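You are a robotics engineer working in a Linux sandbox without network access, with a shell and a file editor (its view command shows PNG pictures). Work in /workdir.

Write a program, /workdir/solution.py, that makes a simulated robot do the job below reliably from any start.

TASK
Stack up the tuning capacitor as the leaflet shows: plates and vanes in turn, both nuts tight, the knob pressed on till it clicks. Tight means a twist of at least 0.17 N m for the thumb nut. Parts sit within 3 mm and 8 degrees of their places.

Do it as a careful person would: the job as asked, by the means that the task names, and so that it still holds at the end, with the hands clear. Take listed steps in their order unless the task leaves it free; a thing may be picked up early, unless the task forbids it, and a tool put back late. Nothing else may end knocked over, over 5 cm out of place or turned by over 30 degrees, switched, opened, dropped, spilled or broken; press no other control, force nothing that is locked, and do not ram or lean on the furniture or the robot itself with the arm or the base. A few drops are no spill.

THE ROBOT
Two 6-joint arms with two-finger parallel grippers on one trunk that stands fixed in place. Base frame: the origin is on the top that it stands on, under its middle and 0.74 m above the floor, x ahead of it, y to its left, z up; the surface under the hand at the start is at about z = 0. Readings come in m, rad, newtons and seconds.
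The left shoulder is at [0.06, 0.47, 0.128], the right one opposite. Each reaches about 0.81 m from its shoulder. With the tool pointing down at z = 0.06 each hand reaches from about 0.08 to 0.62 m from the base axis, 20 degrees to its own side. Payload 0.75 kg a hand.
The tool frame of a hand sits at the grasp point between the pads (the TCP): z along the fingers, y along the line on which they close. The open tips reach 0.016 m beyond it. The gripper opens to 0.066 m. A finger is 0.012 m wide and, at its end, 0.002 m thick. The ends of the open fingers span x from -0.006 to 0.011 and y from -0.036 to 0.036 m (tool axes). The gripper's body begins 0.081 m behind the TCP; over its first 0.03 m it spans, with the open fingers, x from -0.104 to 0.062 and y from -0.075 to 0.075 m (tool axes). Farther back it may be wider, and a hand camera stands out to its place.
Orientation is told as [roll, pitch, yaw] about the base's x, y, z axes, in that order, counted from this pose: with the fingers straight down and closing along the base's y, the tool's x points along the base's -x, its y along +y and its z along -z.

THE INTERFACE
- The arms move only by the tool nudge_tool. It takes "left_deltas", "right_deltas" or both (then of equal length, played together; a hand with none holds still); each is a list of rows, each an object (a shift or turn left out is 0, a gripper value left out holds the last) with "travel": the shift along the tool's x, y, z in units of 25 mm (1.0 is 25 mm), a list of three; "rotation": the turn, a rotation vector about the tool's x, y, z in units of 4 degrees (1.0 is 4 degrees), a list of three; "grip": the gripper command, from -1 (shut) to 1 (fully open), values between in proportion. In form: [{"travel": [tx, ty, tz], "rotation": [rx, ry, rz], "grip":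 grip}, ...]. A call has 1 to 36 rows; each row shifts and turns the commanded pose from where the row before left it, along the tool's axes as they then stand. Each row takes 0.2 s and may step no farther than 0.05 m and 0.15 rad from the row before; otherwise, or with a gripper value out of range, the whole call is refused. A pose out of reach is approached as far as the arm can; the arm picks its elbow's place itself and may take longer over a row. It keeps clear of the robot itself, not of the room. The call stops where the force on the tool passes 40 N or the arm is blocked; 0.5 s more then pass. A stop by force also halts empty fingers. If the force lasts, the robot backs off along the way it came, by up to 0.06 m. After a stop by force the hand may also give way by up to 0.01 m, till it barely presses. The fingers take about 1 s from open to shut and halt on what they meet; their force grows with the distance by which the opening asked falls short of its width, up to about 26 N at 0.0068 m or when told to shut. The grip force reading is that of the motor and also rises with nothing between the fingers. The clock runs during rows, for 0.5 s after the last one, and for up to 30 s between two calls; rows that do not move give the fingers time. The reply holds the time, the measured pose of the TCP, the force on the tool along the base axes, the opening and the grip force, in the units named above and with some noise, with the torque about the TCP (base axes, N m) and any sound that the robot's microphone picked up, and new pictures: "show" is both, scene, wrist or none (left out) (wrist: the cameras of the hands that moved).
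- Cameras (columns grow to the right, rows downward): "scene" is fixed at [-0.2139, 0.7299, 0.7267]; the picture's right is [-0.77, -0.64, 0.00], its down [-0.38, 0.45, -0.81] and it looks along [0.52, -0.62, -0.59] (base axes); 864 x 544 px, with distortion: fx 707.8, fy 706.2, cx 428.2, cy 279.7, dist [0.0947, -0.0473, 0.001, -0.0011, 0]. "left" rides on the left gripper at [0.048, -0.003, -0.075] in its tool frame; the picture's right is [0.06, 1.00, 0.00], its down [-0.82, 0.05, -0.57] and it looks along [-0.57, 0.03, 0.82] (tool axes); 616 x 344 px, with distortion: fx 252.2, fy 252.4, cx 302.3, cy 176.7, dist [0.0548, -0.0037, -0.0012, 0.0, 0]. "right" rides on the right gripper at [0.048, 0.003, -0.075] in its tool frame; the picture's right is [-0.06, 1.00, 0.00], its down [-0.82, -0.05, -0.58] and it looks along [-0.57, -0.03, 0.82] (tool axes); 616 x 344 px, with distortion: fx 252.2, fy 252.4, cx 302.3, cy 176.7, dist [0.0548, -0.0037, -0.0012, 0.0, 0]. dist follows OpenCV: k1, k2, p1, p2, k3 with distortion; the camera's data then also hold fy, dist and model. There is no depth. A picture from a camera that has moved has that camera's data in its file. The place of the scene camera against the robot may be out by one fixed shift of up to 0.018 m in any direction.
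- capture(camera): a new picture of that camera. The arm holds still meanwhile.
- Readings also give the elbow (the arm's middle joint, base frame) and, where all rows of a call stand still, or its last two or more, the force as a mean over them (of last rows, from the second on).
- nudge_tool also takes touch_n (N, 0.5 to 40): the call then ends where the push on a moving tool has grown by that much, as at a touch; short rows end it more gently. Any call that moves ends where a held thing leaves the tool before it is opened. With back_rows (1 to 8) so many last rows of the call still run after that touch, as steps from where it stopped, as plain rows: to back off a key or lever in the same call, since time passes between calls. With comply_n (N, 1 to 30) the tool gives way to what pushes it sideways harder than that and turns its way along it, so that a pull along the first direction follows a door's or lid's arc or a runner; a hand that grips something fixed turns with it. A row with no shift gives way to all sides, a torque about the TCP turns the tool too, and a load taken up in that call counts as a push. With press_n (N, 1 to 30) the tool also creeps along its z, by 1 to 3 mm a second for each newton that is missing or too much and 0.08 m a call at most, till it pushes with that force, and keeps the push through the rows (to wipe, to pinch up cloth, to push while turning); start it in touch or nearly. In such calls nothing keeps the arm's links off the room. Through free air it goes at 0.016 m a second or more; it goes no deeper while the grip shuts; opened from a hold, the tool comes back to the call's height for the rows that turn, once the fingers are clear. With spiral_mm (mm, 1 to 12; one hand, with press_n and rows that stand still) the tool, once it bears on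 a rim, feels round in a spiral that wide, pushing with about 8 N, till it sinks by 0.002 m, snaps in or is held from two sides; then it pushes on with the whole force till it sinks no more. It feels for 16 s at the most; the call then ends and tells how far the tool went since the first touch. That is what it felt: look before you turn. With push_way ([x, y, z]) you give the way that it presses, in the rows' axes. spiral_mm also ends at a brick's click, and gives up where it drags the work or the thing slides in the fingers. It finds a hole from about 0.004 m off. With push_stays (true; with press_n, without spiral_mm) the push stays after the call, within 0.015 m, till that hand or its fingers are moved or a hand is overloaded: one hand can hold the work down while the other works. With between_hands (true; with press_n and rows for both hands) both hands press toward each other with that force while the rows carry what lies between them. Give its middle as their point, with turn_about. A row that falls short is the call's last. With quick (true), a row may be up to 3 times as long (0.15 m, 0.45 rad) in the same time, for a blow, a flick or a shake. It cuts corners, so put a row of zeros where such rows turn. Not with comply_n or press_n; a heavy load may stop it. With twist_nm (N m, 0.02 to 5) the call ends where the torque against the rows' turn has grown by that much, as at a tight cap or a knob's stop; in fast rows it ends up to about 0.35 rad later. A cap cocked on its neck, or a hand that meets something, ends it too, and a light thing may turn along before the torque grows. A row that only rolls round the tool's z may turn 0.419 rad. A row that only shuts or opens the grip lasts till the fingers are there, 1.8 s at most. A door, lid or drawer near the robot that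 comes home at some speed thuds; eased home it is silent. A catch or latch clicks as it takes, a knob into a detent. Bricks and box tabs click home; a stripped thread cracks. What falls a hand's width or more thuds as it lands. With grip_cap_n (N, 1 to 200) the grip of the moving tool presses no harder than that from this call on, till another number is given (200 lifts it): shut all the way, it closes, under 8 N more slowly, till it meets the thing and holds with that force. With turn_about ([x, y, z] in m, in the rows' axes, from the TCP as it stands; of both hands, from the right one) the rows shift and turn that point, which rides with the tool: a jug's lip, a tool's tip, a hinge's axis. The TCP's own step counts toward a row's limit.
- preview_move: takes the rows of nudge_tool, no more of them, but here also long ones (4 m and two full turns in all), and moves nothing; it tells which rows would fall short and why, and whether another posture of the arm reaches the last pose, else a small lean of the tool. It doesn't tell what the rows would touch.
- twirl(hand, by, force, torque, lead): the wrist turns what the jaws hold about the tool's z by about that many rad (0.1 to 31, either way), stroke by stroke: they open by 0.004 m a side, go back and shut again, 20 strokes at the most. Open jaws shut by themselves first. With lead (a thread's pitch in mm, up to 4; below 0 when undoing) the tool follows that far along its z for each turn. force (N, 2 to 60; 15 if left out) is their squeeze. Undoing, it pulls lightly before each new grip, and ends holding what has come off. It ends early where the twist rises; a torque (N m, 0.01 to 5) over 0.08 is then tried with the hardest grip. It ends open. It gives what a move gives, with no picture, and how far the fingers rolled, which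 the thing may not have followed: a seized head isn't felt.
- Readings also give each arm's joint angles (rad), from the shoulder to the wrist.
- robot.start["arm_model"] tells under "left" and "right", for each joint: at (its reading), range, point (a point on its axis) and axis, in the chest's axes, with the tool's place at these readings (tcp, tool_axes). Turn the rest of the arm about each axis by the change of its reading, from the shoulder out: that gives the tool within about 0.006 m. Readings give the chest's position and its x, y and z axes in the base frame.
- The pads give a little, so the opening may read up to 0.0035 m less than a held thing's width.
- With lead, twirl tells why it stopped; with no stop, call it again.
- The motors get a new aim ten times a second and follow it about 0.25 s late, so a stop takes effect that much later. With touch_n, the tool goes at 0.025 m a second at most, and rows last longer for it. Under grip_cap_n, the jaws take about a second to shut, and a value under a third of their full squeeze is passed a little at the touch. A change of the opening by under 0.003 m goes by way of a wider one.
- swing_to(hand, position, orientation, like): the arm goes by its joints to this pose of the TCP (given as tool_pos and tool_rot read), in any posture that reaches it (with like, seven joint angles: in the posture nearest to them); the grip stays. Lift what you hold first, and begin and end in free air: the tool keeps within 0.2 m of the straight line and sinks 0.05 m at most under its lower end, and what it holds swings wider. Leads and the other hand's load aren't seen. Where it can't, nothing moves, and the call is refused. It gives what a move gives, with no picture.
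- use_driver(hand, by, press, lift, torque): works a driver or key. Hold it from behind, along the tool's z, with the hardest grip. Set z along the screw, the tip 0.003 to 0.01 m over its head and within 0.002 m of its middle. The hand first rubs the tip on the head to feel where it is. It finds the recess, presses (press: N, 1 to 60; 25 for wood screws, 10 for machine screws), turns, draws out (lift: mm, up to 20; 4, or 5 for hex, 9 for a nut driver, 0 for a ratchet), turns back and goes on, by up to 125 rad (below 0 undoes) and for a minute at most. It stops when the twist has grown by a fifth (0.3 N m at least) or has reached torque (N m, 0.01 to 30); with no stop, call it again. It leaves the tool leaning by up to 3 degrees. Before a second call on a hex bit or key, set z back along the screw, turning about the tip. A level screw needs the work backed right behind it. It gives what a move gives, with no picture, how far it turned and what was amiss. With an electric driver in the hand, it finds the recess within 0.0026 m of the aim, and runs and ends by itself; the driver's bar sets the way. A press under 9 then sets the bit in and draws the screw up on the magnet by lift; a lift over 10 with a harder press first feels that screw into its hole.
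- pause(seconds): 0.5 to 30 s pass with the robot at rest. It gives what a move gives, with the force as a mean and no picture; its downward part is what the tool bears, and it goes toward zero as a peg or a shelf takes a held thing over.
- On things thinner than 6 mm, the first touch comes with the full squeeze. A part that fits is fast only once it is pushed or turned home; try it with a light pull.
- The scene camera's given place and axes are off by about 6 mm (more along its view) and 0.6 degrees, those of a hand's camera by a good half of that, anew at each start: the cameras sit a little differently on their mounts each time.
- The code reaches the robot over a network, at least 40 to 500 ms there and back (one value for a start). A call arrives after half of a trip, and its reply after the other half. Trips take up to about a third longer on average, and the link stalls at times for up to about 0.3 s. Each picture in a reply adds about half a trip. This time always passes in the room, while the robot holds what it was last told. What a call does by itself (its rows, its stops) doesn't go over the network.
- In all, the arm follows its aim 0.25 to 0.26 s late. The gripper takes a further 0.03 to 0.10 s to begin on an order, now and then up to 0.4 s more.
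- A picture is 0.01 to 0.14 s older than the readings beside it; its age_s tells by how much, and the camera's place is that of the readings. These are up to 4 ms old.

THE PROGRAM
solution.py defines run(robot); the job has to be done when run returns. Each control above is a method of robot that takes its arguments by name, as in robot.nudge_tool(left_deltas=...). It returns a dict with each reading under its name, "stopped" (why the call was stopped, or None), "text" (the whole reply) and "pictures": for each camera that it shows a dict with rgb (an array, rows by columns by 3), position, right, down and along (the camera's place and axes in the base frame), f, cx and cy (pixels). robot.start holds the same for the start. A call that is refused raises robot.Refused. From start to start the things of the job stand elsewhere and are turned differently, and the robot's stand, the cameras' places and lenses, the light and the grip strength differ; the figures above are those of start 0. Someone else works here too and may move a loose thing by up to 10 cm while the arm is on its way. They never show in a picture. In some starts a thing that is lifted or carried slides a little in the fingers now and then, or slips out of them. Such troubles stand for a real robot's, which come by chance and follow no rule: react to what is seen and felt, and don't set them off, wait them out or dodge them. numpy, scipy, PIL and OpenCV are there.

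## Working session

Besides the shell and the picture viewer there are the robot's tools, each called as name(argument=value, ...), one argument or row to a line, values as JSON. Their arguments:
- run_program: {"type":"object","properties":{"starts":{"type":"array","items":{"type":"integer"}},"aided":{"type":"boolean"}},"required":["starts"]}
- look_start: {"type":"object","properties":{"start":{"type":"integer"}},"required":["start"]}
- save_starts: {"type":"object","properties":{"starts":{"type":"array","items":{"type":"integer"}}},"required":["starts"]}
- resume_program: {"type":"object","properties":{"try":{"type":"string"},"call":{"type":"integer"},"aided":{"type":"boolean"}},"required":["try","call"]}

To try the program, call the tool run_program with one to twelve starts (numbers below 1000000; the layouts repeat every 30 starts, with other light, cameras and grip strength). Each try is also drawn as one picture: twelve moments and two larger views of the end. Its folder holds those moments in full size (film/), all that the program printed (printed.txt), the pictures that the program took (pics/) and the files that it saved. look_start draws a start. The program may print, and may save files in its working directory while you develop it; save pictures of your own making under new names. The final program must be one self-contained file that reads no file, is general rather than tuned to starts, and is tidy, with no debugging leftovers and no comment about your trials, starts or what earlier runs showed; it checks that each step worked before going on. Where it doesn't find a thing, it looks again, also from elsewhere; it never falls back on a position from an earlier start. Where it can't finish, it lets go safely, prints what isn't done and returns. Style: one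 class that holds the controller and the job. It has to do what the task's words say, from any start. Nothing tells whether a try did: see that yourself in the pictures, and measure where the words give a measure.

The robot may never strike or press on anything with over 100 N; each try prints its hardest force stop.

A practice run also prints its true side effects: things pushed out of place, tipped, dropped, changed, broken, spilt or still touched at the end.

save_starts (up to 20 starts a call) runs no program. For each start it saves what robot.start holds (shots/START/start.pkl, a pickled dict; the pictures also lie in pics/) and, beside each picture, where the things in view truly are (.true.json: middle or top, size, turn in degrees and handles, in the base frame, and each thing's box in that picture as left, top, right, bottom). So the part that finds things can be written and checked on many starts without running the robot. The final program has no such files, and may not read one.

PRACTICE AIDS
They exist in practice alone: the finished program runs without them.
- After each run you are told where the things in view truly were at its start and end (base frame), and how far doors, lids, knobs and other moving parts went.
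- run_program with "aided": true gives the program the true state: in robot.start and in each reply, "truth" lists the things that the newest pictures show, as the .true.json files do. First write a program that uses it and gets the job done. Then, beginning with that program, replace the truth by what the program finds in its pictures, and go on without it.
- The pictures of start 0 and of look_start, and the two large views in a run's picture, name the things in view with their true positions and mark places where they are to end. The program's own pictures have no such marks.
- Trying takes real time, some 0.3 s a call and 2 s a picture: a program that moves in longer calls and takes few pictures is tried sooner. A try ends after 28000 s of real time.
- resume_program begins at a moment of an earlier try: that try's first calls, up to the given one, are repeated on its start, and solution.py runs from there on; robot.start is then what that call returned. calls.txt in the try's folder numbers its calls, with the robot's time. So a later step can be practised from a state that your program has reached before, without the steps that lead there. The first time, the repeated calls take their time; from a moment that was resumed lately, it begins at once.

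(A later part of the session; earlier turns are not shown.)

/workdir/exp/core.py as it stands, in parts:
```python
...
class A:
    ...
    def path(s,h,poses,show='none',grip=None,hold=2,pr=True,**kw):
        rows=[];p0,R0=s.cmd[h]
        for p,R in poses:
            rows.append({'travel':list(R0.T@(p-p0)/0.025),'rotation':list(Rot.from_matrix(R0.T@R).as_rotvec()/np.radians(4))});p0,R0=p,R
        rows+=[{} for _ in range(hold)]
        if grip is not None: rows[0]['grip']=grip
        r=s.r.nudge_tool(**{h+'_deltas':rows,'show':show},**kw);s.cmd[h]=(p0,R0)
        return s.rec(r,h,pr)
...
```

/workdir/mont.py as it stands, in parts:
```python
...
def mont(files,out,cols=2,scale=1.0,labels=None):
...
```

View /workdir/runs/041_start4039/film.png

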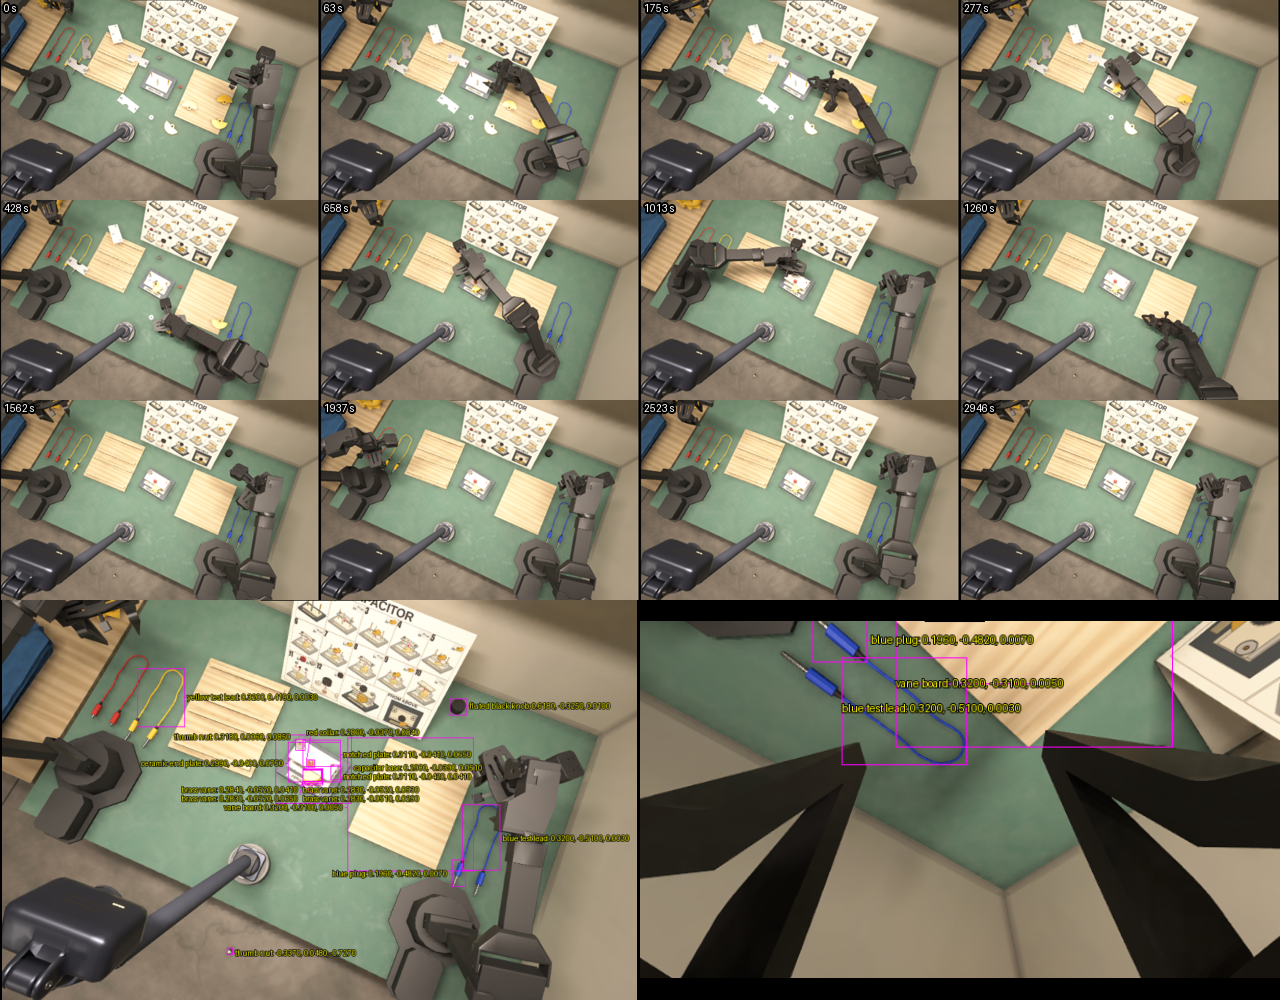

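```bash
cd /workdir && awk '$2>640 && $2<1030' runs/041_start4039/calls.txt | tr '\n' ';' | cut -c1-5000; echo; ls runs/041_start4039/pics | grep png | sed -n 150,260p | tr '\n' ' '; cat runs/041_start4039/pics/$(ls runs/041_start4039/pics | grep json | sed -n 200p) | head -c 700; cat mont.py
```

```text
246 640.9 s nudge_tool;247 643.1 s nudge_tool;248 645.4 s nudge_tool;249 647.4 s nudge_tool;250 648.8 s nudge_tool;251 651.4 s nudge_tool;252 654.0 s nudge_tool;253 655.8 s nudge_tool;254 658.2 s nudge_tool;255 660.5 s nudge_tool;256 662.5 s nudge_tool;257 664.7 s nudge_tool;258 665.9 s nudge_tool;259 668.3 s nudge_tool;260 674.6 s nudge_tool;261 676.0 s nudge_tool;262 677.6 s nudge_tool;263 679.6 s nudge_tool;264 683.5 s nudge_tool;265 687.3 s nudge_tool;266 695.2 s nudge_tool;267 702.1 s nudge_tool;268 710.8 s nudge_tool;269 714.0 s nudge_tool;270 719.9 s nudge_tool;271 724.5 s nudge_tool;272 733.4 s nudge_tool;273 735.2 s nudge_tool;274 737.3 s nudge_tool;275 742.7 s nudge_tool;276 746.5 s nudge_tool;277 754.4 s nudge_tool;278 762.0 s nudge_tool;279 765.8 s nudge_tool;280 773.5 s nudge_tool;281 781.4 s nudge_tool;282 788.0 s nudge_tool;283 795.0 s nudge_tool;284 799.6 s nudge_tool;285 801.5 s nudge_tool;286 805.0 s nudge_tool;287 808.5 s nudge_tool;288 810.5 s nudge_tool;289 813.2 s nudge_tool;290 819.6 s nudge_tool;291 821.7 s nudge_tool;292 825.2 s nudge_tool;293 828.7 s nudge_tool;294 830.5 s nudge_tool;295 833.2 s nudge_tool;296 840.1 s nudge_tool;297 843.9 s nudge_tool;298 844.5 s preview_move;299 846.7 s nudge_tool;300 849.0 s nudge_tool;301 850.9 s nudge_tool;302 852.2 s nudge_tool;303 854.9 s nudge_tool;304 858.0 s nudge_tool;305 860.4 s nudge_tool;306 862.5 s nudge_tool;307 864.3 s nudge_tool;308 866.3 s nudge_tool;309 867.0 s preview_move;310 869.0 s nudge_tool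;311 871.3 s nudge_tool;312 873.5 s nudge_tool;313 875.4 s nudge_tool;314 876.8 s nudge_tool;315 879.4 s nudge_tool;316 883.8 s nudge_tool;317 885.4 s nudge_tool;318 887.8 s nudge_tool;319 890.0 s nudge_tool;320 892.2 s nudge_tool;321 894.2 s nudge_tool;322 895.7 s nudge_tool;323 896.9 s nudge_tool;324 899.1 s nudge_tool;325 901.2 s nudge_tool;326 902.8 s nudge_tool;327 903.6 s swing_to;328 905.1 s nudge_tool;329 906.5 s nudge_tool;330 910.5 s nudge_tool;331 911.7 s nudge_tool;332 912.7 s nudge_tool;333 916.3 s nudge_tool;334 920.4 s nudge_tool;335 921.6 s nudge_tool;336 922.6 s nudge_tool;337 926.2 s nudge_tool;338 930.2 s nudge_tool;339 931.6 s nudge_tool;340 932.9 s nudge_tool;341 936.5 s nudge_tool;342 940.5 s nudge_tool;343 941.9 s nudge_tool;344 943.1 s nudge_tool;345 946.7 s nudge_tool;346 950.7 s nudge_tool;347 951.9 s nudge_tool;348 953.1 s nudge_tool;349 956.7 s nudge_tool;350 960.7 s nudge_tool;351 961.9 s nudge_tool;352 963.1 s nudge_tool;353 966.7 s nudge_tool;354 970.7 s nudge_tool;355 972.3 s nudge_tool;356 973.1 s swing_to;357 974.5 s nudge_tool;358 975.9 s nudge_tool;359 977.2 s nudge_tool;360 978.4 s nudge_tool;361 979.2 s swing_to;362 985.2 s nudge_tool;363 986.4 s nudge_tool;364 988.6 s nudge_tool;365 992.6 s nudge_tool;366 994.6 s nudge_tool;367 995.5 s swing_to;368 998.3 s nudge_tool;369 999.5 s nudge_tool;370 1001.7 s nudge_tool;371 1006.7 s nudge_tool;372 1008.9 s nudge_tool;373 1009.7 s swing_to;374 1012.5 s nudge_tool;375 1014.1 s nudge_tool;376 1016.4 s nudge_tool;377 1021.5 s nudge_tool;378 1023.6 s nudge_tool;379 1024.4 s swing_to;380 1027.2 s nudge_tool;381 1028.6 s nudge_tool;382 1029.9 s nudge_tool;

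467_left.png 468_left.png 470_left.png 476_left.png 477_left.png 480_left.png 481_left.png 482_left.png 484_left.png 486_right.png 487_right.png 490_right.png 492_right.png 494_left.png 495_left.png 496_left.png 497_left.png 498_left.png 499_left.png 501_right.png 502_right.png 503_right.png 504_right.png 505_right.png 508_left.png 509_left.png 510_left.png 512_left.png 513_left.png 514_left.png 515_left.png 516_left.png 518_right.png 519_right.png 520_right.png 521_right.png 522_right.png 523_right.png 525_left.png 526_left.png 528_left.png 530_left.png 531_left.png 532_left.png 533_left.png 534_left.png 535_left.png 536_left.png 538_right.png 539_right.png 540_right.png 541_right.png 542_right.png 544_left.png 545_left.png 546_left.png 549_left.png 551_right.png 553_right.png 560_right.png 562_left.png 563_left.png 565_left.png 568_right.png 570_right.png 579_left.png 580_left.png 582_left.png 584_left.png 585_left.png 587_left.png 590_left.png 591_left.png 592_left.png 593_left.png 594_left.png 596_right.png 597_right.png 598_right.png 599_right.png 600_right.png 601_right.png 603_left.png 604_left.png 605_left.png 606_left.png 607_left.png 608_left.png 610_right.png 611_right.png 612_right.png 613_right.png 614_right.png 616_left.png 618_left.png 619_left.png 620_left.png 621_left.png 622_left.png 624_right.png 625_right.png 626_right.png 627_right.png 628_right.png 630_left.png 631_left.png 632_left.png 634_left.png 635_left.png 636_left.png 637_left.png {"position": [0.3267, -0.3895, 0.2751], "right": [0.1426, 0.9895, 0.0218], "down": [0.8102, -0.1293, 0.5717], "along": [0.5686, -0.0638, -0.8202], "f": 252.2, "cx": 302.3, "cy": 176.7, "fy": 252.4, "dist": [0.0548, -0.0037, -0.0012, 0.0, 0], "model": "radial", "age_s": 0.032}import sys,cv2,numpy as np
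def mont(files,out,cols=2,scale=1.0,labels=None):
    ims=[cv2.imread(f) if isinstance(f,str) else f for f in files]
    ims=[cv2.resize(i,None,fx=scale,fy=scale,interpolation=cv2.INTER_AREA if scale<1 else cv2.INTER_CUBIC) for i in ims]
    h=max(i.shape[0] for i in ims);w=max(i.shape[1] for i in ims)
    rows=(len(ims)+cols-1)//cols
    M=np.zeros((rows*h,cols*w,3),np.uint8)
    for k,i in enumerate(ims):
        i=i.copy()
        lab=labels[k] if labels else (files[k][-28:] if isinstance(files[k],str) else str(k))
        cv2.putText(i,lab,(4,14),0,0.45,(0,0,255),1)
        M[k//cols*h:k//cols*h+i.shape[0],k%cols*w:k%cols*w+i.shape[1]]=i
    cv2.imwrite(out,M)
if __name__=='__main__':
    mont(sys.argv[4:],sys.argv[1],int(sys.argv[2]),float(sys.argv[3]))
```

```bash
cd /workdir && grep -n "^    def \|^def \|^class " solution.py | tr '\n' ' ' | cut -c1-9000
```

```text
20:def pose(rot=None, pos=(0, 0, 0)): 28:def shift(x=0.0, y=0.0, z=0.0): 32:def inv(T): 36:def apply(T, points): 40:def turn(vector): 44:def turn_of(rot): 48:def rot_y(angle): 53:def rot_z(angle): 58:def twist(v): 62:def twist_of(T): 66:def flat(x, y, yaw, z=0.0): 70:def yaw_of(T): 74:def tilt_of(T): 78:def norm(v): 82:def unit(v): 86:def align(a, b): 92:def between(a, b, share): 96:def likeness(a, b): 102:def turned_about(T, point, rot): 109:def line(a, b, n): 114:def arc(centre, radius, n, a0=0.0, a1=2 * np.pi): 119:def rectangle(x0, x1, y0, y1, n, m): 124:def within(x0, x1, y0, y1): 128:def new_shape(is_round=False): 133:def add_rim(shape, curves, z, facing=0): 140:def add_line(shape, a, b, n): 144:def add_slab(shape, curves, z0, z1, inside): 150:def add_rod(shape, centre, radius, z0, z1, around, along): 157:def hides(shape, points, eye, margin=-0.05): 176:def outline(shape, eye): 199:def base_shape():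 219:def plate_shape(): 237:def vane_shape(): 247:def end_plate_shape(): 258:def round_shape(radius, low, high, bore): 266:def nut_shape(): 277:def finger_shape(width): 289:def view_of(picture): 301:def project(view, points): 312:def ray(view, pixel): 317:def shows(view, pixels): 323:def contrast(difference): 330:def seen_edges(view, shape, T, covers=()): 345:def find_edges(view, pixels, normals, reach, spread): 370:def fit_shape(view, shape, T, sigma, reaches=(4, 3, 2, 2, 1.5), covers=(), prior=None): 403:def edge_responses(view): 419:def search(view, shape, guesses, span, keep=4, covers=()): 450:def forward(shoulder, q): 457:def inverse(shoulder, T): 473:def weight_torques(q): 484:def force_torques(q, force): 490:def stand(errors): 494:def true_tool(arm, q, errors=None): 500:def camera_seat(arm, errors=None): 505:def readings_for(arm, T): 515:def read_pose(reply, hand): 519:def rows_between(poses): 525:def joint_steps(shoulder, a, b, stride, sweep): 540:def grip_at(x, y, heading, width, tips, touch, cost=0.0, on_part=False, tilts=(0, np.pi)): 546:def pinch_grips(z0, z1, places): 555:def kind_of(name, shape, colour, grips, holes=((0, 0),), **traits): 566:def round_kind(name, shape, colour, width, tips, touch, **traits): 571:def strip_grips(y, width, touch, places): 607:def new_part(kind, T, score=0.0, spread=None): 613:def lowest_point(part): 617:def overturned(load): 622:def fingertips(width): 626:def assembly_steps(): 642:def stacked_shape(steps): 644:    def grown(inside, x, y): 655:def pin_points(): 666:def hand_gap(T, width, points): 679:def hand_spheres(width): 689:def link_spheres(arm, q): 698:def outside(*depths): 704:def beyond_column(points, centre, radius, height): 708:def beyond_rod(points, a, b, radius): 716:def beyond_leaflet(points, T): 722:def beyond_base(points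, T): 730:def same_way(plan, arm, T): 735:def overlap(a, b): 749:def covariance(fit, slack): 754:def adjust(arms, sightings, marks): 756:    def unpack(x): 760:    def misfit(x): 780:def sighting_of(view, fit, mark, slack): 785:def next_viewpoint(options, taken): 787:    def novelty(q): 793:def mask_fingers(view, seat, width): 804:def best_fit(view, shape, guesses, span, sigma, covers=(), keep=5): 811:def plainer(plain, free): 816:def placed_fit(view, kind, fit): 825:def fuse(kind, a, b): 846:def mat_mask(view): 856:def mat_at(view, points, within_reach=0.6): 865:def fit_leaflet(views): 867:    def rim(margin): 884:def swept(points, way, margin): 896:def from_above(view, z=0.012): 909:def colour_match(view, colours, kind): 918:def silhouette(view, points): 926:def colour_merit(view, kind, T): 938:def peaks(scores, least, most): 945:def outline_match(above, kind): 965:def open_at(above, point, radius): 971:def likely_places(above, kind, most): 989:def facing(view, kind, T): 1002:def unexplained(view, kind, bodies): 1017:def edge_votes(views, kind, capacitor, others): 1046:def voted_poses(votes, kind, count): 1069:def joint_fit(views, kind, T, capacitor): 1083:def twins(kind, T): 1098:class CapacitorJob: 1099:    def __init__(self, robot): 1112:    def new_arm(self, hand, signs): 1123:    def note(self, reply): 1134:    def swing(self, arm, q): 1147:    def play(self, arm, rows, aim, grip, **options): 1162:    def send(self, arm, aims, stride=0.04, still=1, grip=None, **options): 1170:    def roll(self, arm, to, grip=None, step=0.4, **options): 1177:    def move(self, arm, readings, **options): 1185:    def slide(self, arm, start, end, step=0.01, **options): 1191:    def retreat(self, arm, end, **options): 1194:    def settle(self, arm, q, points, tolerance): 1208:    def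 can_follow(self, arm, readings): 1213:    def set_grip(self, arm, width): 1218:    def beyond_room(self, points, with_base=True): 1228:    def clearance(self, arm, q, width=OPEN, load=None, with_base=True): 1247:    def route(self, arm, goal, wary): 1289:    def travel(self, arm, goal, **options): 1299:    def rise(self, arm, height, **options): 1306:    def park(self, arm): 1311:    def make_way(self, arm): 1318:    def look(self, arm, q=None, **options): 1324:    def wrist_view(self, arm, reply): 1333:    def survey(self, turned=0.0, height=0.3): 1345:    def look_around(self, target, distance, count): 1354:    def map_table(self, views): 1365:    def viewpoints(self, arm, target, distance, angle, margin): 1380:    def sight_fingers(self, view): 1394:    def sight_base(self, view, doubt): 1404:    def calibrate(self, arm, count, doubt): 1427:    def locate(self, view, kind, T, doubt, thorough): 1462:    def sight_part(self, view, part, least): 1481:    def examine(self, part): 1491:    def base_below(self, view): 1507:    def base_beside(self, arm, above): 1519:    def inspect_load(self, view, doubt): 1538:    def mounting(self, arm, step, held, width): 1564:    def grasp_options(self, part): 1591:    def plan_grasp(self, part, step, before=None, firmness=0.0): 1624:    def landing_cost(self, part, option): 1633:    def approach(self, plan): 1641:    def pick(self, part, step=None): 1664:    def grasp(self, part, plan): 1708:    def pluck(self, part, plan): 1717:    def descend(self, arm, start, end, step): 1725:    def check_load(self, arm, doubt): 1736:    def give_up_load(self, arm): 1745:    def forget(self, part): 1749:    def lose(self, part): 1756:    def plan_hand_over(self, arm, taker): 1782:    def hand_over(self, arm): 1813:    def free_spots(self, arm, radius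, keep_off, taker): 1829:    def plan_put_down(self, arm, keep_off, taker): 1850:    def put_down(self, arm, keep_off=(), taker=None): 1875:    def thread(self, arm, step): 1927:    def nearest_arm(self, step, preferred): 1935:    def lower(self, arm, step, seat): 1960:    def widest_opening(self, T, width): 1965:    def release(self, arm): 1973:    def on_pins(self, view, step): 1993:    def check_seat(self, arm, step): 2000:    def reseat(self, arm, step, held, seen): 2018:    def astride(self, arm, step, height, heading=None, seat=None): 2027:    def twist(self, arm, to, torque, step, **options): 2032:    def regrip(self, arm, q): 2038:    def stands_fast(self, arm, q): 2045:    def run_down(self, arm, q, turns): 2074:    def twist_tight(self, arm, q): 2084:    def tighten(self, arm, step, seat, turns=5.6): 2097:    def retighten(self, arm, step, turns): 2106:    def clicked(self): 2109:    def press_knob(self, arm, step): 2126:    def open_table(self, above): 2138:    def find_base(self, views): 2160:    def mark_base(self, T): 2164:    def clear_map(self): 2173:    def handovers(self, T): 2189:    def plan_shift(self): 2209:    def plan_pull(self, way): 2229:    def pull_base(self, way): 2257:    def bring_base_in_reach(self): 2274:    def set_aside(self, part, way): 2287:    def unclaimed(self, above): 2295:    def missing(self, kind): 2301:    def find_parts(self, views, least): 2323:    def spot(self, place, kind, aboves): 2352:    def astray_in(self, views, kind): 2377:    def get_bearings(self): 2391:    def find_base_again(self): 2402:    def finds_more(self, kind, views, least): 2407:    def search_nearby(self, kind): 2419:    def search_capacitor(self, kind): 2435:    def take_spare(self, kind, least): 2442:    def search_table(self, kind): 2452:    def choose(self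, step): 2466:    def finish(self, arm, step, held, tight): 2488:    def put_on(self, step): 2519:    def let_go(self): 2532:    def run(self): 2551:def run(robot): 
```

```bash
cd /workdir && ls runs/041_start4039/pics | grep png | awk -F_ '$1>=244 && $1<=362' | tr '\n' ' '; python mont.py tmp/m1.png 4 0.6 $(ls runs/041_start4039/pics/*.png | awk -F/ '{split($4,a,"_"); if (a[1]>=250 && a[1]<=303) print $0}' | head -28)
```

```text
248_left.png 250_left.png 253_left.png 257_left.png 259_right.png 261_right.png 267_right.png 269_right.png 279_right.png 283_right.png 284_right.png 286_right.png 292_right.png 294_right.png 298_right.png 305_right.png 307_left.png 308_left.png 310_left.png 312_left.png 314_right.png 317_right.png 318_right.png 320_left.png 321_left.png 323_right.png 324_right.png 327_right.png 329_left.png 330_left.png 331_left.png 332_left.png 333_left.png 335_right.png 337_right.png 338_right.png 339_right.png 340_right.png 341_right.png 343_left.png 345_left.png 349_left.png 355_left.png 357_left.png 362_left.png 
```

View /workdir/tmp/m1.png

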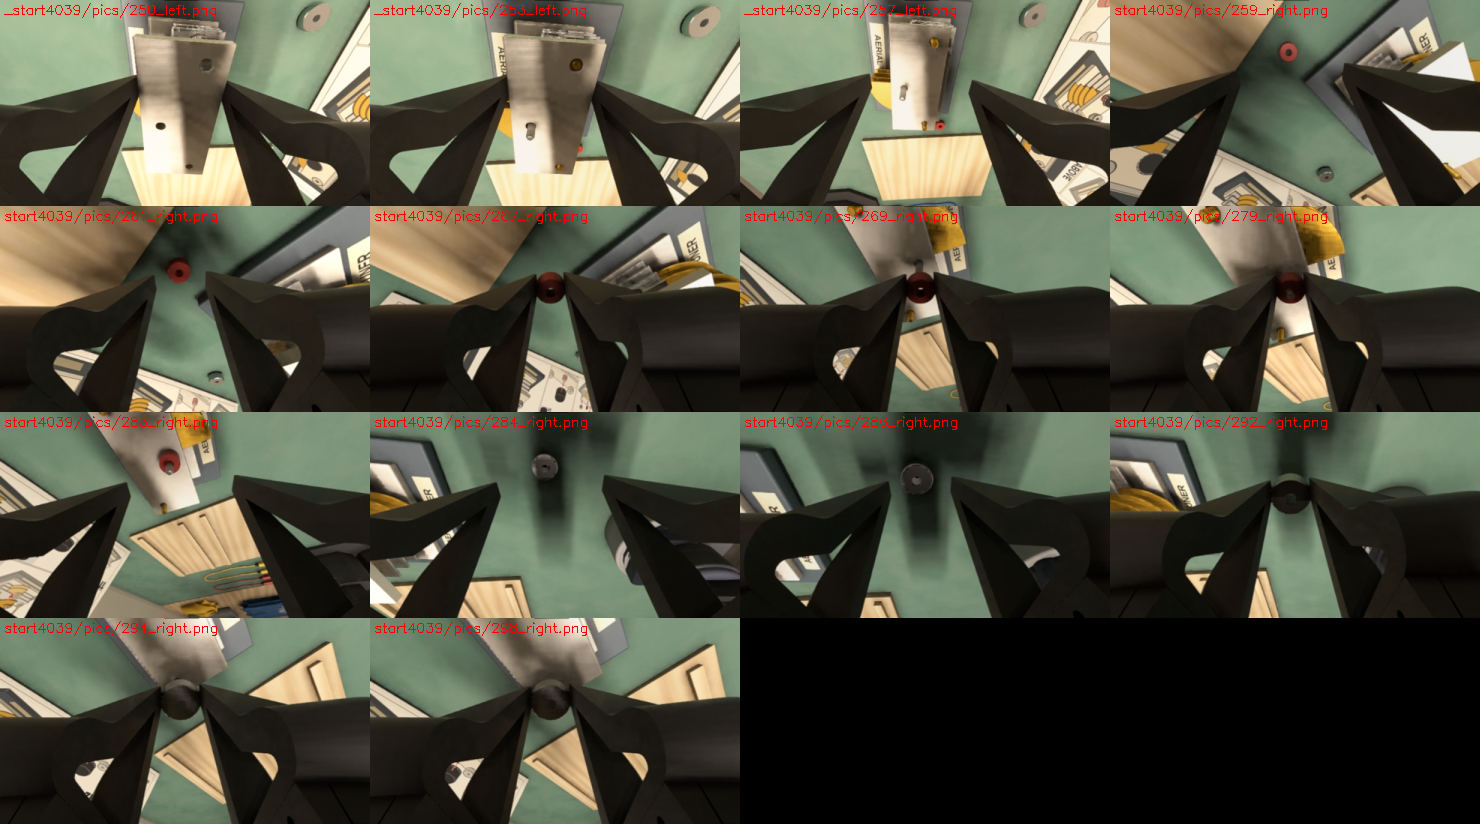

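```bash
cd /workdir && sed -n 1560,1756p solution.py
```

```text
                if best is None or cost < best.cost:
                    best = Record(cost=cost, angle=angle)
        return best

    def grasp_options(self, part):
        """All grips of a part with the leans of the hand, cheapest first; after a miss the fingers go in closer."""
        kind, options, lowest = part.kind, [], lowest_point(part)
        leeway = ((0.014, 0.014, 0.008) if kind.round else (0.012, 0.005, 0.005))[len(part.tried) % 3]
        for grip in kind.grips:
            if not grip.tilts[0] <= tilt_of(part.T) <= grip.tilts[1]:
                continue
            upright = part.T @ grip.T
            contact = np.array([0.003 * (not kind.round), 0, grip.contact])
            slope = -np.arcsin(np.clip(upright[2, 1], -1, 1))
            thin = kind is PLATE and not grip.on_part
            for level, pitch in itertools.product((0, 0.5, 1) if 0.06 < abs(slope) < 0.7 else (0,), PITCHES):
                T = turned_about(upright, contact, turn((-level * slope, 0, 0)) @ rot_y(pitch))
                T = T @ shift(z=thin * abs(level * slope) * grip.width / 2)
                lean = np.arccos(np.clip(-T[2, 2], -1, 1))
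                if lean < 1.1:
                    opening = min(OPEN, grip.width + (0.018 if grip.pinch else 0.012 if grip.on_part else leeway))
                    sunk = max(0.0, lowest - apply(T, fingertips(opening))[:, 2].min())
                    slant = abs(pitch) if kind.flip is None else np.pi / 2 - abs(np.pi / 2 - abs(pitch))
                    cost = 3 * slant + 2 * abs(level * slope) + 1.5 * lean + 250 * sunk + grip.cost
                    cost += 3 * (slant > 2.55) + 3 * (slant > 1.9 and T[2, 0] < 0)
                    cost += thin * 2000 * max(0.0, sunk - (0.0005 if level else 0.0025))
                    cost += sum(2.5 * likeness(T, failed.T) + 3 * (failed.width == grip.width) * (kind is PLATE)
                                for failed in part.tried)
                    options.append(Record(T=T, grip=grip, width=grip.width, opening=opening, cost=cost))
        return sorted(options, key=lambda option: option.cost)

    def plan_grasp(self, part, step, before=None, firmness=0.0):
        """The best grasp of a part: rather one that lets it go on at step directly, and one like the plan before."""
        others = [apply(p.T, p.kind.points[::3]) for p in self.parts
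                  if p is not part and norm(p.T[:3, 3] - part.T[:3, 3]) < 0.2]
        others += [apply(self.base @ done.seat, done.kind.points[::3]) for done in self.stack]
        others = np.vstack([apply(self.base, PINS), apply(self.base, BASE.points), *others])
        best = None
        for option in self.grasp_options(part):
            if best is not None and option.cost > best.total:
                break
            for arm in self.arms:
                ends = [readings_for(arm, option.T @ shift(z=z)) for z in (0.004, -0.035)]
                if any(q is None for q in ends):
                    continue
                room = min(self.clearance(arm, q, option.opening, with_base=False) for q in ends)
                room -= 0.003 * part.refusals
                gap = min(hand_gap(option.T @ shift(z=z), option.opening, others) for z in (0, -0.02))
                if room < 0.002:
                    continue
                q = ends[1]
                total = (option.cost + 60 * max(0, 0.02 - room) + 300 * max(0, 0.008 - room)
                         + 400 * max(0, 0.004 - gap) + min(4, 1500 * max(0, 0.001 - gap)) * (tilt_of(part.T) > 2)
                         + 0.1 * abs(q[5]) + 3 * max(0, 0.75 - q[2]) + 0.15 * norm(q - arm.q)
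                         + self.landing_cost(part, option))
                if before is not None:
                    total += firmness * (not same_way(before, arm, option.T))
                if step is not None and (best is None or total < best.total):
                    mounting = self.mounting(arm, step, inv(option.T) @ part.T, option.width)
                    total += 4 if mounting is None else mounting.cost
                if best is None or total < best.total:
                    best = Record(**vars(option), arm=arm, total=total)
        return best

    def landing_cost(self, part, option):
        """Grows with the share of the fingertips that would come down on something that lies on the mat."""
        tips = apply(option.T, np.vstack([fingertips(option.opening + extra) for extra in (-0.004, 0.004, 0.01)]))
        if not part.views or option.grip.on_part or lowest_point(part) > 0.005:
            return 0.0
        risk = np.interp(tips[:, 2], (0.006, 0.008, 0.011, 0.016), (5, 3, 1.5 * (part.kind is PLATE), 0))
        seen = np.array([mat_at(view, tips * (1, 1, 0)) for view in part.views])
        return np.mean(((seen.min(0) < 0) & (seen.max(0) <= 0)) * risk)

    def approach(self, plan):
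        """The pose, backed off along the fingers, from which the hand goes in."""
        for back in (0.075, 0.055):
            q = readings_for(plan.arm, plan.T @ shift(z=-back))
            if q is not None and self.clearance(plan.arm, q, plan.opening) > 0.005:
                return plan.T @ shift(z=-back)
        return plan.T @ shift(z=-0.035)

    def pick(self, part, step=None):
        """Looks at a part from close by and picks it up; gives the arm that holds it, or None."""
        plan, examined = self.plan_grasp(part, step), False
        for firmness in (0.3, 0.7, 1.5, 5):
            if plan is not None:
                self.make_way(plan.arm)
                view = self.look(plan.arm, readings_for(plan.arm, self.approach(plan)), grip=OPEN)
                there = self.sight_part(view, part, part.kind.sure_score) or examined
                if not there:
                    there = examined = self.examine(part)
            if plan is None or not there:
                self.lose(part)
                return None
            before, plan = plan, self.plan_grasp(part, step, plan, firmness)
            if plan is not None and same_way(before, plan.arm, plan.T) and norm(plan.arm.q - view.q) < 0.01:
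                if self.grasp(part, plan):
                    return plan.arm
                break
        part.failures += 1
        if part.astray is not None:
            self.lose(part)
        return None

    def grasp(self, part, plan):
        """Goes in from the approach, shuts the fingers and lifts; tells whether the part came along."""
        arm, kind = plan.arm, part.kind
        held = inv(plan.T) @ part.T
        part.tried.append(plan)
        if not self.can_follow(arm, [readings_for(arm, plan.T @ shift(z=z)) for z in (-0.035, 0.004)]):
            part.refusals += 1
            return False
        self.slide(arm, true_tool(arm, arm.q), plan.T @ shift(z=-0.03), grip=plan.opening, still=2, show='wrist')
        before = apply(part.T, kind.middle)
        seen = plan.grip.pinch or self.sight_part(self.wrist_view(arm, self.reply), part, kind.sure_score)
        if not seen and not kind.round:
            self.retreat(arm, self.approach(plan))
            self.lose(part)
            return False
        moved = apply(part.T, kind.middle) - before
        goal = shift(*moved) @ plan.T
        above = goal @ shift(z=-0.022)
        q = readings_for(arm, above)
        within = min(kind.aim_within, (plan.opening - plan.width) / 4.5)
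        if norm(moved) > 0.008 or q is None or not self.settle(arm, q, np.array([(0, 0, TIP)]), within):
            self.retreat(arm, self.approach(plan))
            return False
        softness = min(1.0, (norm(goal[:2, 3] - arm.shoulder[:2]) / 0.45) ** 2)
        unhindered = self.descend(arm, above, goal @ shift(z=kind.press * softness), 0.0012 + 0.004 * softness)
        if not unhindered or self.reply[arm.hand + '_force'][2] > 24:
            self.swing(arm, arm.q)
        short = (inv(true_tool(arm, arm.q)) @ goal)[2, 3]
        shut = short < TIP - plan.grip.contact + 0.0005 or len(part.tried) > 3
        if shut:
            self.set_grip(arm, 0)
        if shut and plan.grip.pinch:
            self.pluck(part, plan)
            return False
        if shut and abs(arm.width - plan.width + 0.0008) < (0.003 if kind.round else 0.005):
            arm.load = Record(kind=kind, part=part, T=shift(z=max(short, 0)) @ held, width=arm.width)
            self.forget(part)
        else:
            if arm.width < 0.004 and (not seen or part.score < 0.75):
                self.lose(part)
            self.set_grip(arm, plan.opening)
        self.retreat(arm, self.approach(plan), show='none' if arm.load is None else 'wrist', still=2)
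        return arm.load is not None and self.check_load(arm, 0.004) is not None

    def pluck(self, part, plan):
        """Draws out a part that stands on edge and is pinched by its sheet, and lays it on the mat."""
        arm = plan.arm
        arm.load = Record(kind=part.kind, part=part, T=inv(true_tool(arm, arm.q)) @ part.T, width=arm.width)
        self.forget(part)
        self.retreat(arm, plan.T @ shift(z=-0.04), step=0.005)
        self.rise(arm, SHAFT_TOP + 0.06)
        self.put_down(arm)

    def descend(self, arm, start, end, step):
        """Goes on from a settled pose along a line, keeping the aim's offset so that no joint stirs needlessly."""
        count = int(np.ceil(norm(end[:3, 3] - start[:3, 3]) / step + 1e-9))
        first = readings_for(arm, start)
        readings = [readings_for(arm, between(start, end, share)) for share in np.arange(1, count + 1) / count]
        aims = [arm.aim + q - first - 2 * LAG * np.clip((first - q) / 0.006, 0, 1) for q in readings if q is not None]
        return self.send(arm, aims)

    def check_load(self, arm, doubt):
        """Measures the carried part anew and gives the view; if it cannot be made out, it is put down."""
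        view = self.wrist_view(arm, self.reply) if arm.hand in (self.reply.get('pictures') or ()) else self.look(arm)
        if arm.width < arm.load.width - 0.014 or arm.width < 0.008:
            self.give_up_load(arm)
        if self.inspect_load(view, doubt) or self.inspect_load(view, 0.01):
            return view
        self.rise(arm, 0.13 if beyond_base(true_tool(arm, arm.q)[None, :3, 3], self.base) < 0.05 else 0)
        self.put_down(arm)
        return None

    def give_up_load(self, arm):
        """Takes note that the carried part has left the hand, and breaks off what was being done with it."""
        load, arm.load = arm.load, None
        print(f'The {load.kind.name} slipped out of the {arm.hand} hand.')
        self.lose(new_part(load.kind, shift(*true_tool(arm, arm.q)[:2, 3]), 1.0))
        self.set_grip(arm, load.width + 0.012)
        self.rise(arm, SHAFT_TOP + 0.028)
        raise Dropped(f'the {load.kind.name} left the {arm.hand} hand')

    def forget(self, part):
        self.parts = [other for other in self.parts if other is not part]
        self.spares = [other for other in self.spares if not overlap(other, part)]

    def lose(self, part):
        self.forget(part)
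        self.lost = [other for other in self.lost if other is not part] + [part]
        self.fallen |= norm(part.T[:2, 3] - self.base[:2, 3]) < 0.13

    # ------------------------------------------------------------ turning over

    def plan_hand_over(self, arm, taker):
```

```bash
cd /workdir && cat > tmp/t50.py <<'E'
import cv2,numpy as np,sys
sys.path.insert(0,'.')
from mont import mont
d='runs/041_start4039/pics/'
ims=[];labs=[]
for n in ['286_right','292_right','294_right','298_right']:
    i=cv2.imread(d+n+'.png')[60:200,220:380]
    i=(255*(i/255.)**0.55).astype(np.uint8)
    ims.append(cv2.resize(i,None,fx=2.4,fy=2.4,interpolation=cv2.INTER_CUBIC));labs.append(n)
mont(ims,'tmp/m2.png',4,1.0,labs)
mont([d+n+'.png' for n in ['305_right','307_left','308_left','310_left','312_left','314_right']],'tmp/m3.png',3,0.83)
a=cv2.imread('tmp/m2.png');b=cv2.imread('tmp/m3.png');w=min(a.shape[1],b.shape[1])
cv2.imwrite('tmp/m1.png',np.vstack([a[:,:w],b[:,:w]]))
E
python tmp/t50.py; sed -n 1519,1560p solution.py; sed -n 1875,2126p solution.py; sed -n 2452,2552p solution.py
```

```text
    def inspect_load(self, view, doubt):
        """Measures how the carried part sits in the hand; tells whether it is there."""
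        arm, load = view.arm, view.arm.load
        seat = camera_seat(arm)
        contact = apply(inv(load.T), (0.003, 0, TIP - 0.004))
        tips = np.vstack([np.zeros(3), np.eye(3), -np.eye(3), 2 * np.eye(3)[:2], -2 * np.eye(3)[:2]]) * 20 * doubt
        guesses = [inv(seat) @ shift(z=z) @ turned_about(load.T, contact, turn(tip))
                   for tip in tips for z in (-doubt / 2, doubt / 2)]
        fit = best_fit(view, load.kind.shape, guesses, 3 + doubt * 3500, [0.003] * 3 + [0.1] * 3)
        if load.kind.round:
            straight = best_fit(view, load.kind.shape, guesses[:2], 3 + doubt * 3500, [0.003] * 3 + [0.005] * 3)
            fit = plainer(straight, fit)
        if fit is None or fit.score < load.kind.least_score - 0.1 or fit.count < 15:
            return False
        load.T = seat @ fit.T
        return True

    # ------------------------------------------------------------ picking up

    def mounting(self, arm, step, held, width):
        """The best turn of a part that sits at held in the hand for going on at step; None if there is none."""
        kind, best = step.kind, None
        lean = np.arccos(np.clip(-held[2, 2], -1, 1))
        tips = apply(inv(held), fingertips(width))[:, 2].reshape(2, 2)
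        askew = kind is PLATE and np.ptp(tips.mean(0)) > 0.0028 and tips.mean(0).max() > 0.0012
        off_axis = (kind is NUT or kind is KNOB) and norm(held[:2, 3] + held[:2, 2] * kind.middle[2]) > 0.004
        if lean > kind.most_lean or tips.min() < -0.007 or tips.mean() > kind.shallowest or askew or off_axis:
            return None
        for angle in np.arange(12) * np.pi / 6 if kind.round else (0,):
            seated = self.base @ step.seat @ pose(rot_z(angle)) @ inv(held)
            poses = [shift(z=z) @ seated for z in np.linspace(0, step.mouth + 0.012 - step.seat[2, 3], 4)]
            readings = [readings_for(arm, T) for T in poses]
            if any(q is None for q in readings) or (kind is NUT and self.astride(arm, step, 0.012) is None):
                continue
            pins = apply(self.base, PINS)
            gap = min(hand_gap(T, width + extra, pins) for T in poses for extra in (0, 0.008))
            room = min(self.clearance(arm, q, width + 0.01, with_base=False) for q in readings[::3])
            if gap > 0.001 and room > 0.005:
                q = readings[-1]
                cost = (300 * max(0, 0.005 - gap) + 3 * max(0, 0.75 - q[2])
                        + 0.1 * abs(q[5]) + 3 * max(0, abs(q[5]) - 2.7))
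                if best is None or cost < best.cost:
    def thread(self, arm, step):
        """Gets the carried part started on its pins and gives its seat as this arm sees it; else puts it down."""
        load, kind = arm.load, step.kind
        rise, angle, base = step.mouth - step.seat[2, 3], None, None

        def tool_at(height):
            return seat @ shift(z=rise + height) @ inv(load.T)

        for attempt in range(7):
            mounting = self.mounting(arm, step, load.T, load.width)
            if mounting is None:
                break
            if attempt == 0:
                angle = mounting.angle
                seat = self.base @ step.seat @ pose(rot_z(angle))
                high = readings_for(arm, tool_at(0.03))
                if high is None:
                    high = readings_for(arm, tool_at(0.012)) - (0, 0.035, 0, 0, 0, 0)
                if not self.travel(arm, high, still=0) and norm(arm.q - high) > 0.15:
                    break
            self.retreat(arm, tool_at(0.011), still=2, show='wrist')
            view = self.check_load(arm, 0.002)
            if view is None:
                return None
            below = self.base_below(view)
            if below is None and base is None:
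                below = self.base_beside(arm, tool_at(0.04))
                self.retreat(arm, tool_at(0.011))
            base = base if below is None else below
            if base is None and not self.base_fresh:
                self.put_down(arm, apply(self.base, list(itertools.product((-0.08, 0.08), (-0.08, 0.08), [0]))))
                self.find_base_again()
                return None
            seat = (self.base if base is None else base) @ step.seat @ pose(rot_z(angle))
            aside = shift(*(0.0009 * (attempt > 1) * rot_z(2.4 * attempt)[:, 0]))
            q = readings_for(arm, aside @ tool_at(0))
            if q is None:
                break
            dip = np.array([0, 1 / norm(tool_at(0)[:2, 3] - arm.shoulder[:2]), 0, 0, 0, 0])
            self.settle(arm, q - 0.006 * dip, apply(load.T, kind.holes), kind.aim_within / 2)
            before = load.T
            self.send(arm, [arm.aim + kind.plunge * dip], stride=0.003, still=2, show='wrist')
            if self.check_load(arm, 0.002) is None:
                return None
            holes = apply(inv(seat @ shift(z=rise)) @ true_tool(arm, arm.q) @ load.T, kind.holes)
            tipped = norm(np.cross(before[:3, 2], load.T[:3, 2]))
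            if holes[:, 2].max() < -kind.started and tipped < 0.06 + 0.06 * kind.round:
                return seat
            self.send(arm, [arm.aim - (kind.plunge + 0.018) * dip], stride=0.005, still=0)
        self.put_down(arm, taker=self.nearest_arm(step, arm))
        return None

    def nearest_arm(self, step, preferred):
        """The preferred arm if the seat of this step is well within its reach, else the nearer one."""
        def distance(arm):
            places = apply(self.base @ step.seat, step.kind.holes * 0.75)
            return np.linalg.norm(places[:, :2] - arm.shoulder[:2], axis=1).min()

        return preferred if distance(preferred) < 0.55 else min(self.arms, key=distance)

    def lower(self, arm, step, seat):
        """Lets a started part down to its seat, in stages; where it catches, it is eased up and turned a little."""
        def height():
            return apply(inv(seat) @ true_tool(arm, arm.q) @ arm.load.T, step.kind.holes)[:, 2].mean()

        def go(a, b, yaw, **options):
            start, end = (seat @ flat(0, 0, yaw, z) @ inv(arm.load.T) for z in (a, b))
            if readings_for(arm, end) is None:
                start, end = (shift(z=z - a) @ true_tool(arm, arm.q) for z in (a, b))
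            return self.slide(arm, start, end, step=0.006, **options)

        goals = [-0.002]
        square = SQUARE_TOP - step.seat[2, 3]
        if step.kind is VANE and square > 0.015 and height() > square - 0.005:
            goals.insert(0, square - 0.011)
        for goal in goals:
            for yaw in np.array([0, 0, 0.06, -0.06, 0.12, -0.12]) * (step.kind is VANE):
                go(height(), goal, yaw)
                if height() < max(goal, 0) + 0.0065 or step.kind is KNOB:
                    break
                go(height(), height() + 0.006, yaw, still=2)
                self.inspect_load(self.look(arm), 0.002)
        if step.kind is KNOB and not self.clicked():
            self.send(arm, [], still=8, press_n=11)

    def widest_opening(self, T, width):
        pins = apply(self.base, PINS)
        return width + max((0.016, 0.012, 0.009),
                           key=lambda more: min(hand_gap(T, width + more, pins), 0.002) + more / 10)

    def release(self, arm):
        """Opens as wide as the pins allow and draws the hand up."""
        load, arm.load = arm.load, None
        if not arm.aim_known:
            self.swing(arm, arm.q)
        self.set_grip(arm, self.widest_opening(true_tool(arm, arm.q), load.width))
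        self.rise(arm, SHAFT_TOP + 0.028, still=0)

    def on_pins(self, view, step):
        """The fit of a step's part on its pins, relative to its seat; None if nothing like it is there."""
        base, kind = self.base_below(view), step.kind
        seat = inv(view.T) @ (self.base if base is None else base) @ step.seat
        heights = np.arange(0, step.mouth + 0.004 - step.seat[2, 3], 0.003)
        fits = [fit_shape(view, kind.shape, seat @ shift(z=z), (0.0006, 0.0006, 0.003, 0.04, 0.04, 0.05), (3, 2, 1.5))
                for z in heights]
        if kind is VANE:
            fits += [fit_shape(view, kind.shape, seat @ flat(0, 0, yaw, z), (0.0006, 0.0006, 0.003, 0.04, 0.04, 0.1))
                     for yaw in (-0.3, -0.15, 0.15, 0.3)
                     for z in heights[np.abs(heights + step.seat[2, 3] - SQUARE_TOP) < 0.006]]
        fit = max(fits, key=lambda fit: fit.score)
        T = inv(seat) @ fit.T
        weak = fit.score < (0.45 if kind.round else 0.57 if T[2, 3] > -0.002 else 0.7) or fit.count < 20
        if weak or colour_merit(view, kind, view.T @ fit.T) < 0.4 - 1.6 * fit.score:
            return None
        home = (apply(T, kind.holes)[:, 2].max() < (0.0045 if kind.round else 0.0028) and tilt_of(T) < 0.11
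                and (kind.round or abs(yaw_of(T)) < 0.11))
        return Record(T=T, score=fit.score, home=home)

    def check_seat(self, arm, step):
        """How a step's part sits on its pins: as the hand over it sees it, and from other sides if that is unclear."""
        seen = [self.on_pins(self.look(arm, grip=OPEN), step)]
        if seen[0] is None or seen[0].score < 0.6 or not seen[0].home:
            seen += [self.on_pins(view, step) for view in self.look_around(apply(self.base, step.seat[:3, 3]), 0.19, 2)]
        return max((fit for fit in seen if fit is not None), key=lambda fit: fit.score, default=None)

    def reseat(self, arm, step, held, seen):
        """Takes hold again of a part that hangs on its pins, in the grip that it came in, and lowers it anew."""
        goal = self.base @ step.seat @ seen.T @ inv(held.T)
        above = shift(z=SHAFT_TOP + 0.028 + TIP - goal[2, 3]) @ goal
        if readings_for(arm, goal) is None or readings_for(arm, above) is None:
            return
        self.make_way(arm)
        if not self.travel(arm, readings_for(arm, above), grip=self.widest_opening(goal, held.width)):
            return
        self.slide(arm, above, goal, step=0.007)
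        self.set_grip(arm, 0)
        arm.load = held
        if abs(arm.width - held.width) < 0.004 and self.inspect_load(self.look(arm), 0.004):
            self.lower(arm, step, self.base @ step.seat @ pose(rot_z(yaw_of(seen.T) * step.kind.round)))
        self.release(arm)

    # ------------------------------------------------------------ the nuts and the knob

    def astride(self, arm, step, height, heading=None, seat=None):
        """Readings with the hand upright over a step's seat, its tips at height; heading counts from the base's x."""
        seat = self.base @ step.seat if seat is None else seat
        poses = [seat @ pose(rot_z(a) @ DOWN, (0, 0, height + TIP)) @ shift(x=-0.002 * (heading is not None))
                 for a in (np.arange(6) if heading is None else (heading, heading + np.pi))]
        readings = [q for q in (readings_for(arm, T) for T in poses) if q is not None]
        return min(readings, key=lambda q: abs(q[5]) - 20 * min(self.clearance(arm, q, ASTRIDE, None, False), 0.02),
                   default=None)

    def twist(self, arm, to, torque, step, **options):
        """Shuts the fingers on a nut and rolls them to this angle; tells whether the twist grew by torque."""
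        self.roll(arm, to, 0, step, twist_nm=torque, **options)
        return 'torque' in (self.reply['stopped'] or '')

    def regrip(self, arm, q):
        """Lets go of a nut, centres the open hand on it and only then rolls to the readings q."""
        self.set_grip(arm, ASTRIDE)
        self.swing(arm, arm.q)
        self.move(arm, [np.r_[q[:5], arm.q[5]] - (0, 0.008, 0, 0, 0, 0), q - (0, 0.008, 0, 0, 0, 0), q], stride=0.03)

    def stands_fast(self, arm, q):
        """Whether a nut withstands a slow twist of nearly as much as the fingers can pass on by friction."""
        self.regrip(arm, q)
        self.set_grip(arm, 0)
        fast = self.twist(arm, arm.aim[5] + 0.7, SLIP_LEVER * arm.strength, 0.08)
        return fast and arm.width > 0.02

    def run_down(self, arm, q, turns):
        """Spins a nut down its post for these turns, and on till it stands fast; tells whether it does."""
        def room_to_roll(side):
            for angle in np.arange(0.25, 2.76, 0.25):
                if self.clearance(arm, np.r_[q[:5], side * angle], ASTRIDE, None, False) <= 0.005:
                    return angle - 0.25
            return 2.75

        low, high, done = room_to_roll(-1), room_to_roll(1), 0.0
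        for _ in range(int(4 + 7 * (turns + 3) / max(low + high, 1))):
            off = norm((true_tool(arm, arm.q) - true_tool(arm, q))[:3, 3])
            if off > 0.0025 or not arm.aim_known:
                self.set_grip(arm, ASTRIDE)
                if not arm.aim_known:
                    self.swing(arm, arm.q)
                self.move(arm, [np.r_[q[:5], arm.q[5]]], stride=0.004)
            self.roll(arm, -low, ASTRIDE)
            free = done + (low + high) / (2 * np.pi) < turns
            stiff = self.twist(arm, high, 0.25 if free else SLIP_LEVER * arm.strength, 0.4)
            done += (arm.q[5] + low) / (2 * np.pi)
            if arm.width < 0.02:
                return False
            if done > turns + 1.4 * (not stiff):
                if self.stands_fast(arm, np.r_[q[:5], np.clip(arm.q[5], -low, max(-low, high - 0.7))]):
                    return True
                if done > turns + 3:
                    break
        return False

    def twist_tight(self, arm, q):
        """Twists a seated nut on in short strokes, with the fingertips pressing the stack together."""
        for stroke in range(3):
            self.regrip(arm, q)
            self.set_grip(arm, 0.03)
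            self.send(arm, [], still=8, press_n=6)
            stiff = self.twist(arm, arm.aim[5] + 1.0, 0.27, 0.12, press_n=6)
            if stiff and stroke > 0:
                break

    def tighten(self, arm, step, seat, turns=5.6):
        """Screws down the nut that the hand is at, and lets go of it; tells whether it is tight."""
        arm.load, tight = None, False
        over, across = self.astride(arm, step, 0.005, seat=seat), self.astride(arm, step, 0.004, 0.7, seat)
        if over is not None and across is not None:
            self.run_down(arm, over, turns)
            if arm.width > 0.02:
                self.twist_tight(arm, across)
                tight = self.stands_fast(arm, across)
        self.set_grip(arm, ASTRIDE)
        self.rise(arm, SHAFT_TOP + 0.028, still=0)
        return tight

    def retighten(self, arm, step, turns):
        """Goes back to a nut that is on its post and screws it further down; tells whether it is tight."""
        above, over = (self.astride(arm, step, height) for height in (0.045, 0.005))
        if above is None or over is None:
            return False
        self.make_way(arm)
        base = self.base_below(self.look(arm, above, grip=ASTRIDE))
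        return self.tighten(arm, step, (self.base if base is None else base) @ step.seat, turns)

    def clicked(self):
        return max(self.sounds.rfind('snap'), self.sounds.rfind('click')) > self.sounds.rfind('pop')

    def press_knob(self, arm, step):
        """Pushes the knob on with the shut fingers, harder each time, till it clicks."""
        above, onto = (self.astride(arm, step, height, 0.0) for height in (0.05, 0.03))
        if above is None or onto is None:
            return
        self.make_way(arm)
        if not self.travel(arm, above, grip=0.008):
            return
        self.move(arm, [onto], stride=0.006)
        for force in (10, 18, 28):
            self.send(arm, [], still=10, press_n=force)
            if self.clicked():
                break
        self.rise(arm, SHAFT_TOP + 0.03, still=0)

    # ------------------------------------------------------------ finding the base and drawing it within reach

    def open_table(self, above):
    def choose(self, step):
        """The loose part that is handiest for a step."""
        def cost(part):
            plan = self.plan_grasp(part, step)
            effort = 20 if plan is None else plan.total
            return effort + 2 * part.failures - part.score - 50 * (part.astray is not None)

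        kind = step.kind
        if not (self.search_capacitor(kind) or any(part.kind is kind for part in self.parts)
                or self.search_nearby(kind) or self.take_spare(kind, 0.5) or self.search_table(kind)):
            raise Unfinished(f'no {kind.name} was found')
        parts = [part for part in self.parts if part.kind is kind]
        return parts[0] if len(parts) == 1 else min(parts, key=cost)

    def finish(self, arm, step, held, tight):
        """Sees to it that a part let go on its pins is home; tells whether it is, or None if it is not on them."""
        for attempt in range(4):
            seen = self.check_seat(arm, step)
            if seen is None and not self.base_fresh:
                self.find_base_again()
                seen = self.check_seat(arm, step)
            if seen is None:
                return None
            if seen.home and (tight or step.kind is not NUT) and (self.clicked() or step.kind is not KNOB):
                return True
            if attempt == 3:
                break
            if step.kind is KNOB:
                self.press_knob(arm, step)
            elif step.kind is NUT:
                tight = self.retighten(arm, step, np.clip(seen.T[2, 3] / MM - 2, 0, 5.6))
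            else:
                with contextlib.suppress(Dropped):
                    self.reseat(arm, step, held, seen)
        return False

    def put_on(self, step):
        """Fetches a part and puts it in its place; tells whether it is home there."""
        self.fallen, self.spares = False, [part for part in self.spares if part.astray is None]
        for _ in range(24):
            if len(self.stack) <= 6 and norm(self.base[:3, 3] - self.base_placed) > 0.02:
                self.bring_base_in_reach()
            arm, held, tight = None, None, False
            try:
                arm = self.pick(self.choose(step), step)
                held = arm and arm.load
                seat = arm and self.thread(arm, step)
                if seat is None:
                    continue
                if step.kind is NUT:
                    tight = self.tighten(arm, step, seat)
                else:
                    self.lower(arm, step, seat)
                    self.release(arm)
            except Dropped:
                if arm is None or norm(self.lost[-1].T[:2, 3] - self.base[:2, 3]) > 0.1:
                    continue
            home = self.finish(arm, step, held, tight)
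            if home is None:
                self.lose(new_part(step.kind, shift(*self.base[:2, 3]), 1.0))
                searches = (self.search_capacitor, self.search_nearby, self.search_table)
                if not any(look_for(step.kind) for look_for in searches):
                    home = self.finish(arm, step, held, tight)
            if home is not None:
                return home
        raise Unfinished(f'the {step.kind.name} could not be put on')

    def let_go(self):
        """Sets down what the hands still hold, and takes them clear."""
        for arm in self.arms:
            try:
                if arm.load is not None:
                    self.rise(arm, SHAFT_TOP + 0.028)
                    self.put_down(arm)
            except Exception:
                arm.load = None
            self.set_grip(arm, min(OPEN, arm.width + 0.012))
            self.rise(arm, SHAFT_TOP + 0.028)
            self.park(arm)

    def run(self):
        steps, faults = assembly_steps(), []
        try:
            self.get_bearings()
            self.bring_base_in_reach()
            for step in steps:
                if not self.put_on(step):
                    if step.kind is not NUT:
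                        raise Unfinished(f'the {step.kind.name} does not go home')
                    faults.append('a thumb nut is on, but not surely tight')
                self.stack.append(step)
                self.base_fresh = False
        except Exception as trouble:
            left = ', '.join(step.kind.name for step in steps[len(self.stack):])
            faults.append(f'{trouble}; still to go on: {left}')
        self.let_go()
        print('Not done: ' + '; '.join(faults) if faults else 'Done: stacked, both nuts tight, the knob clicked on.')


def run(robot):
    CapacitorJob(robot).run()
```

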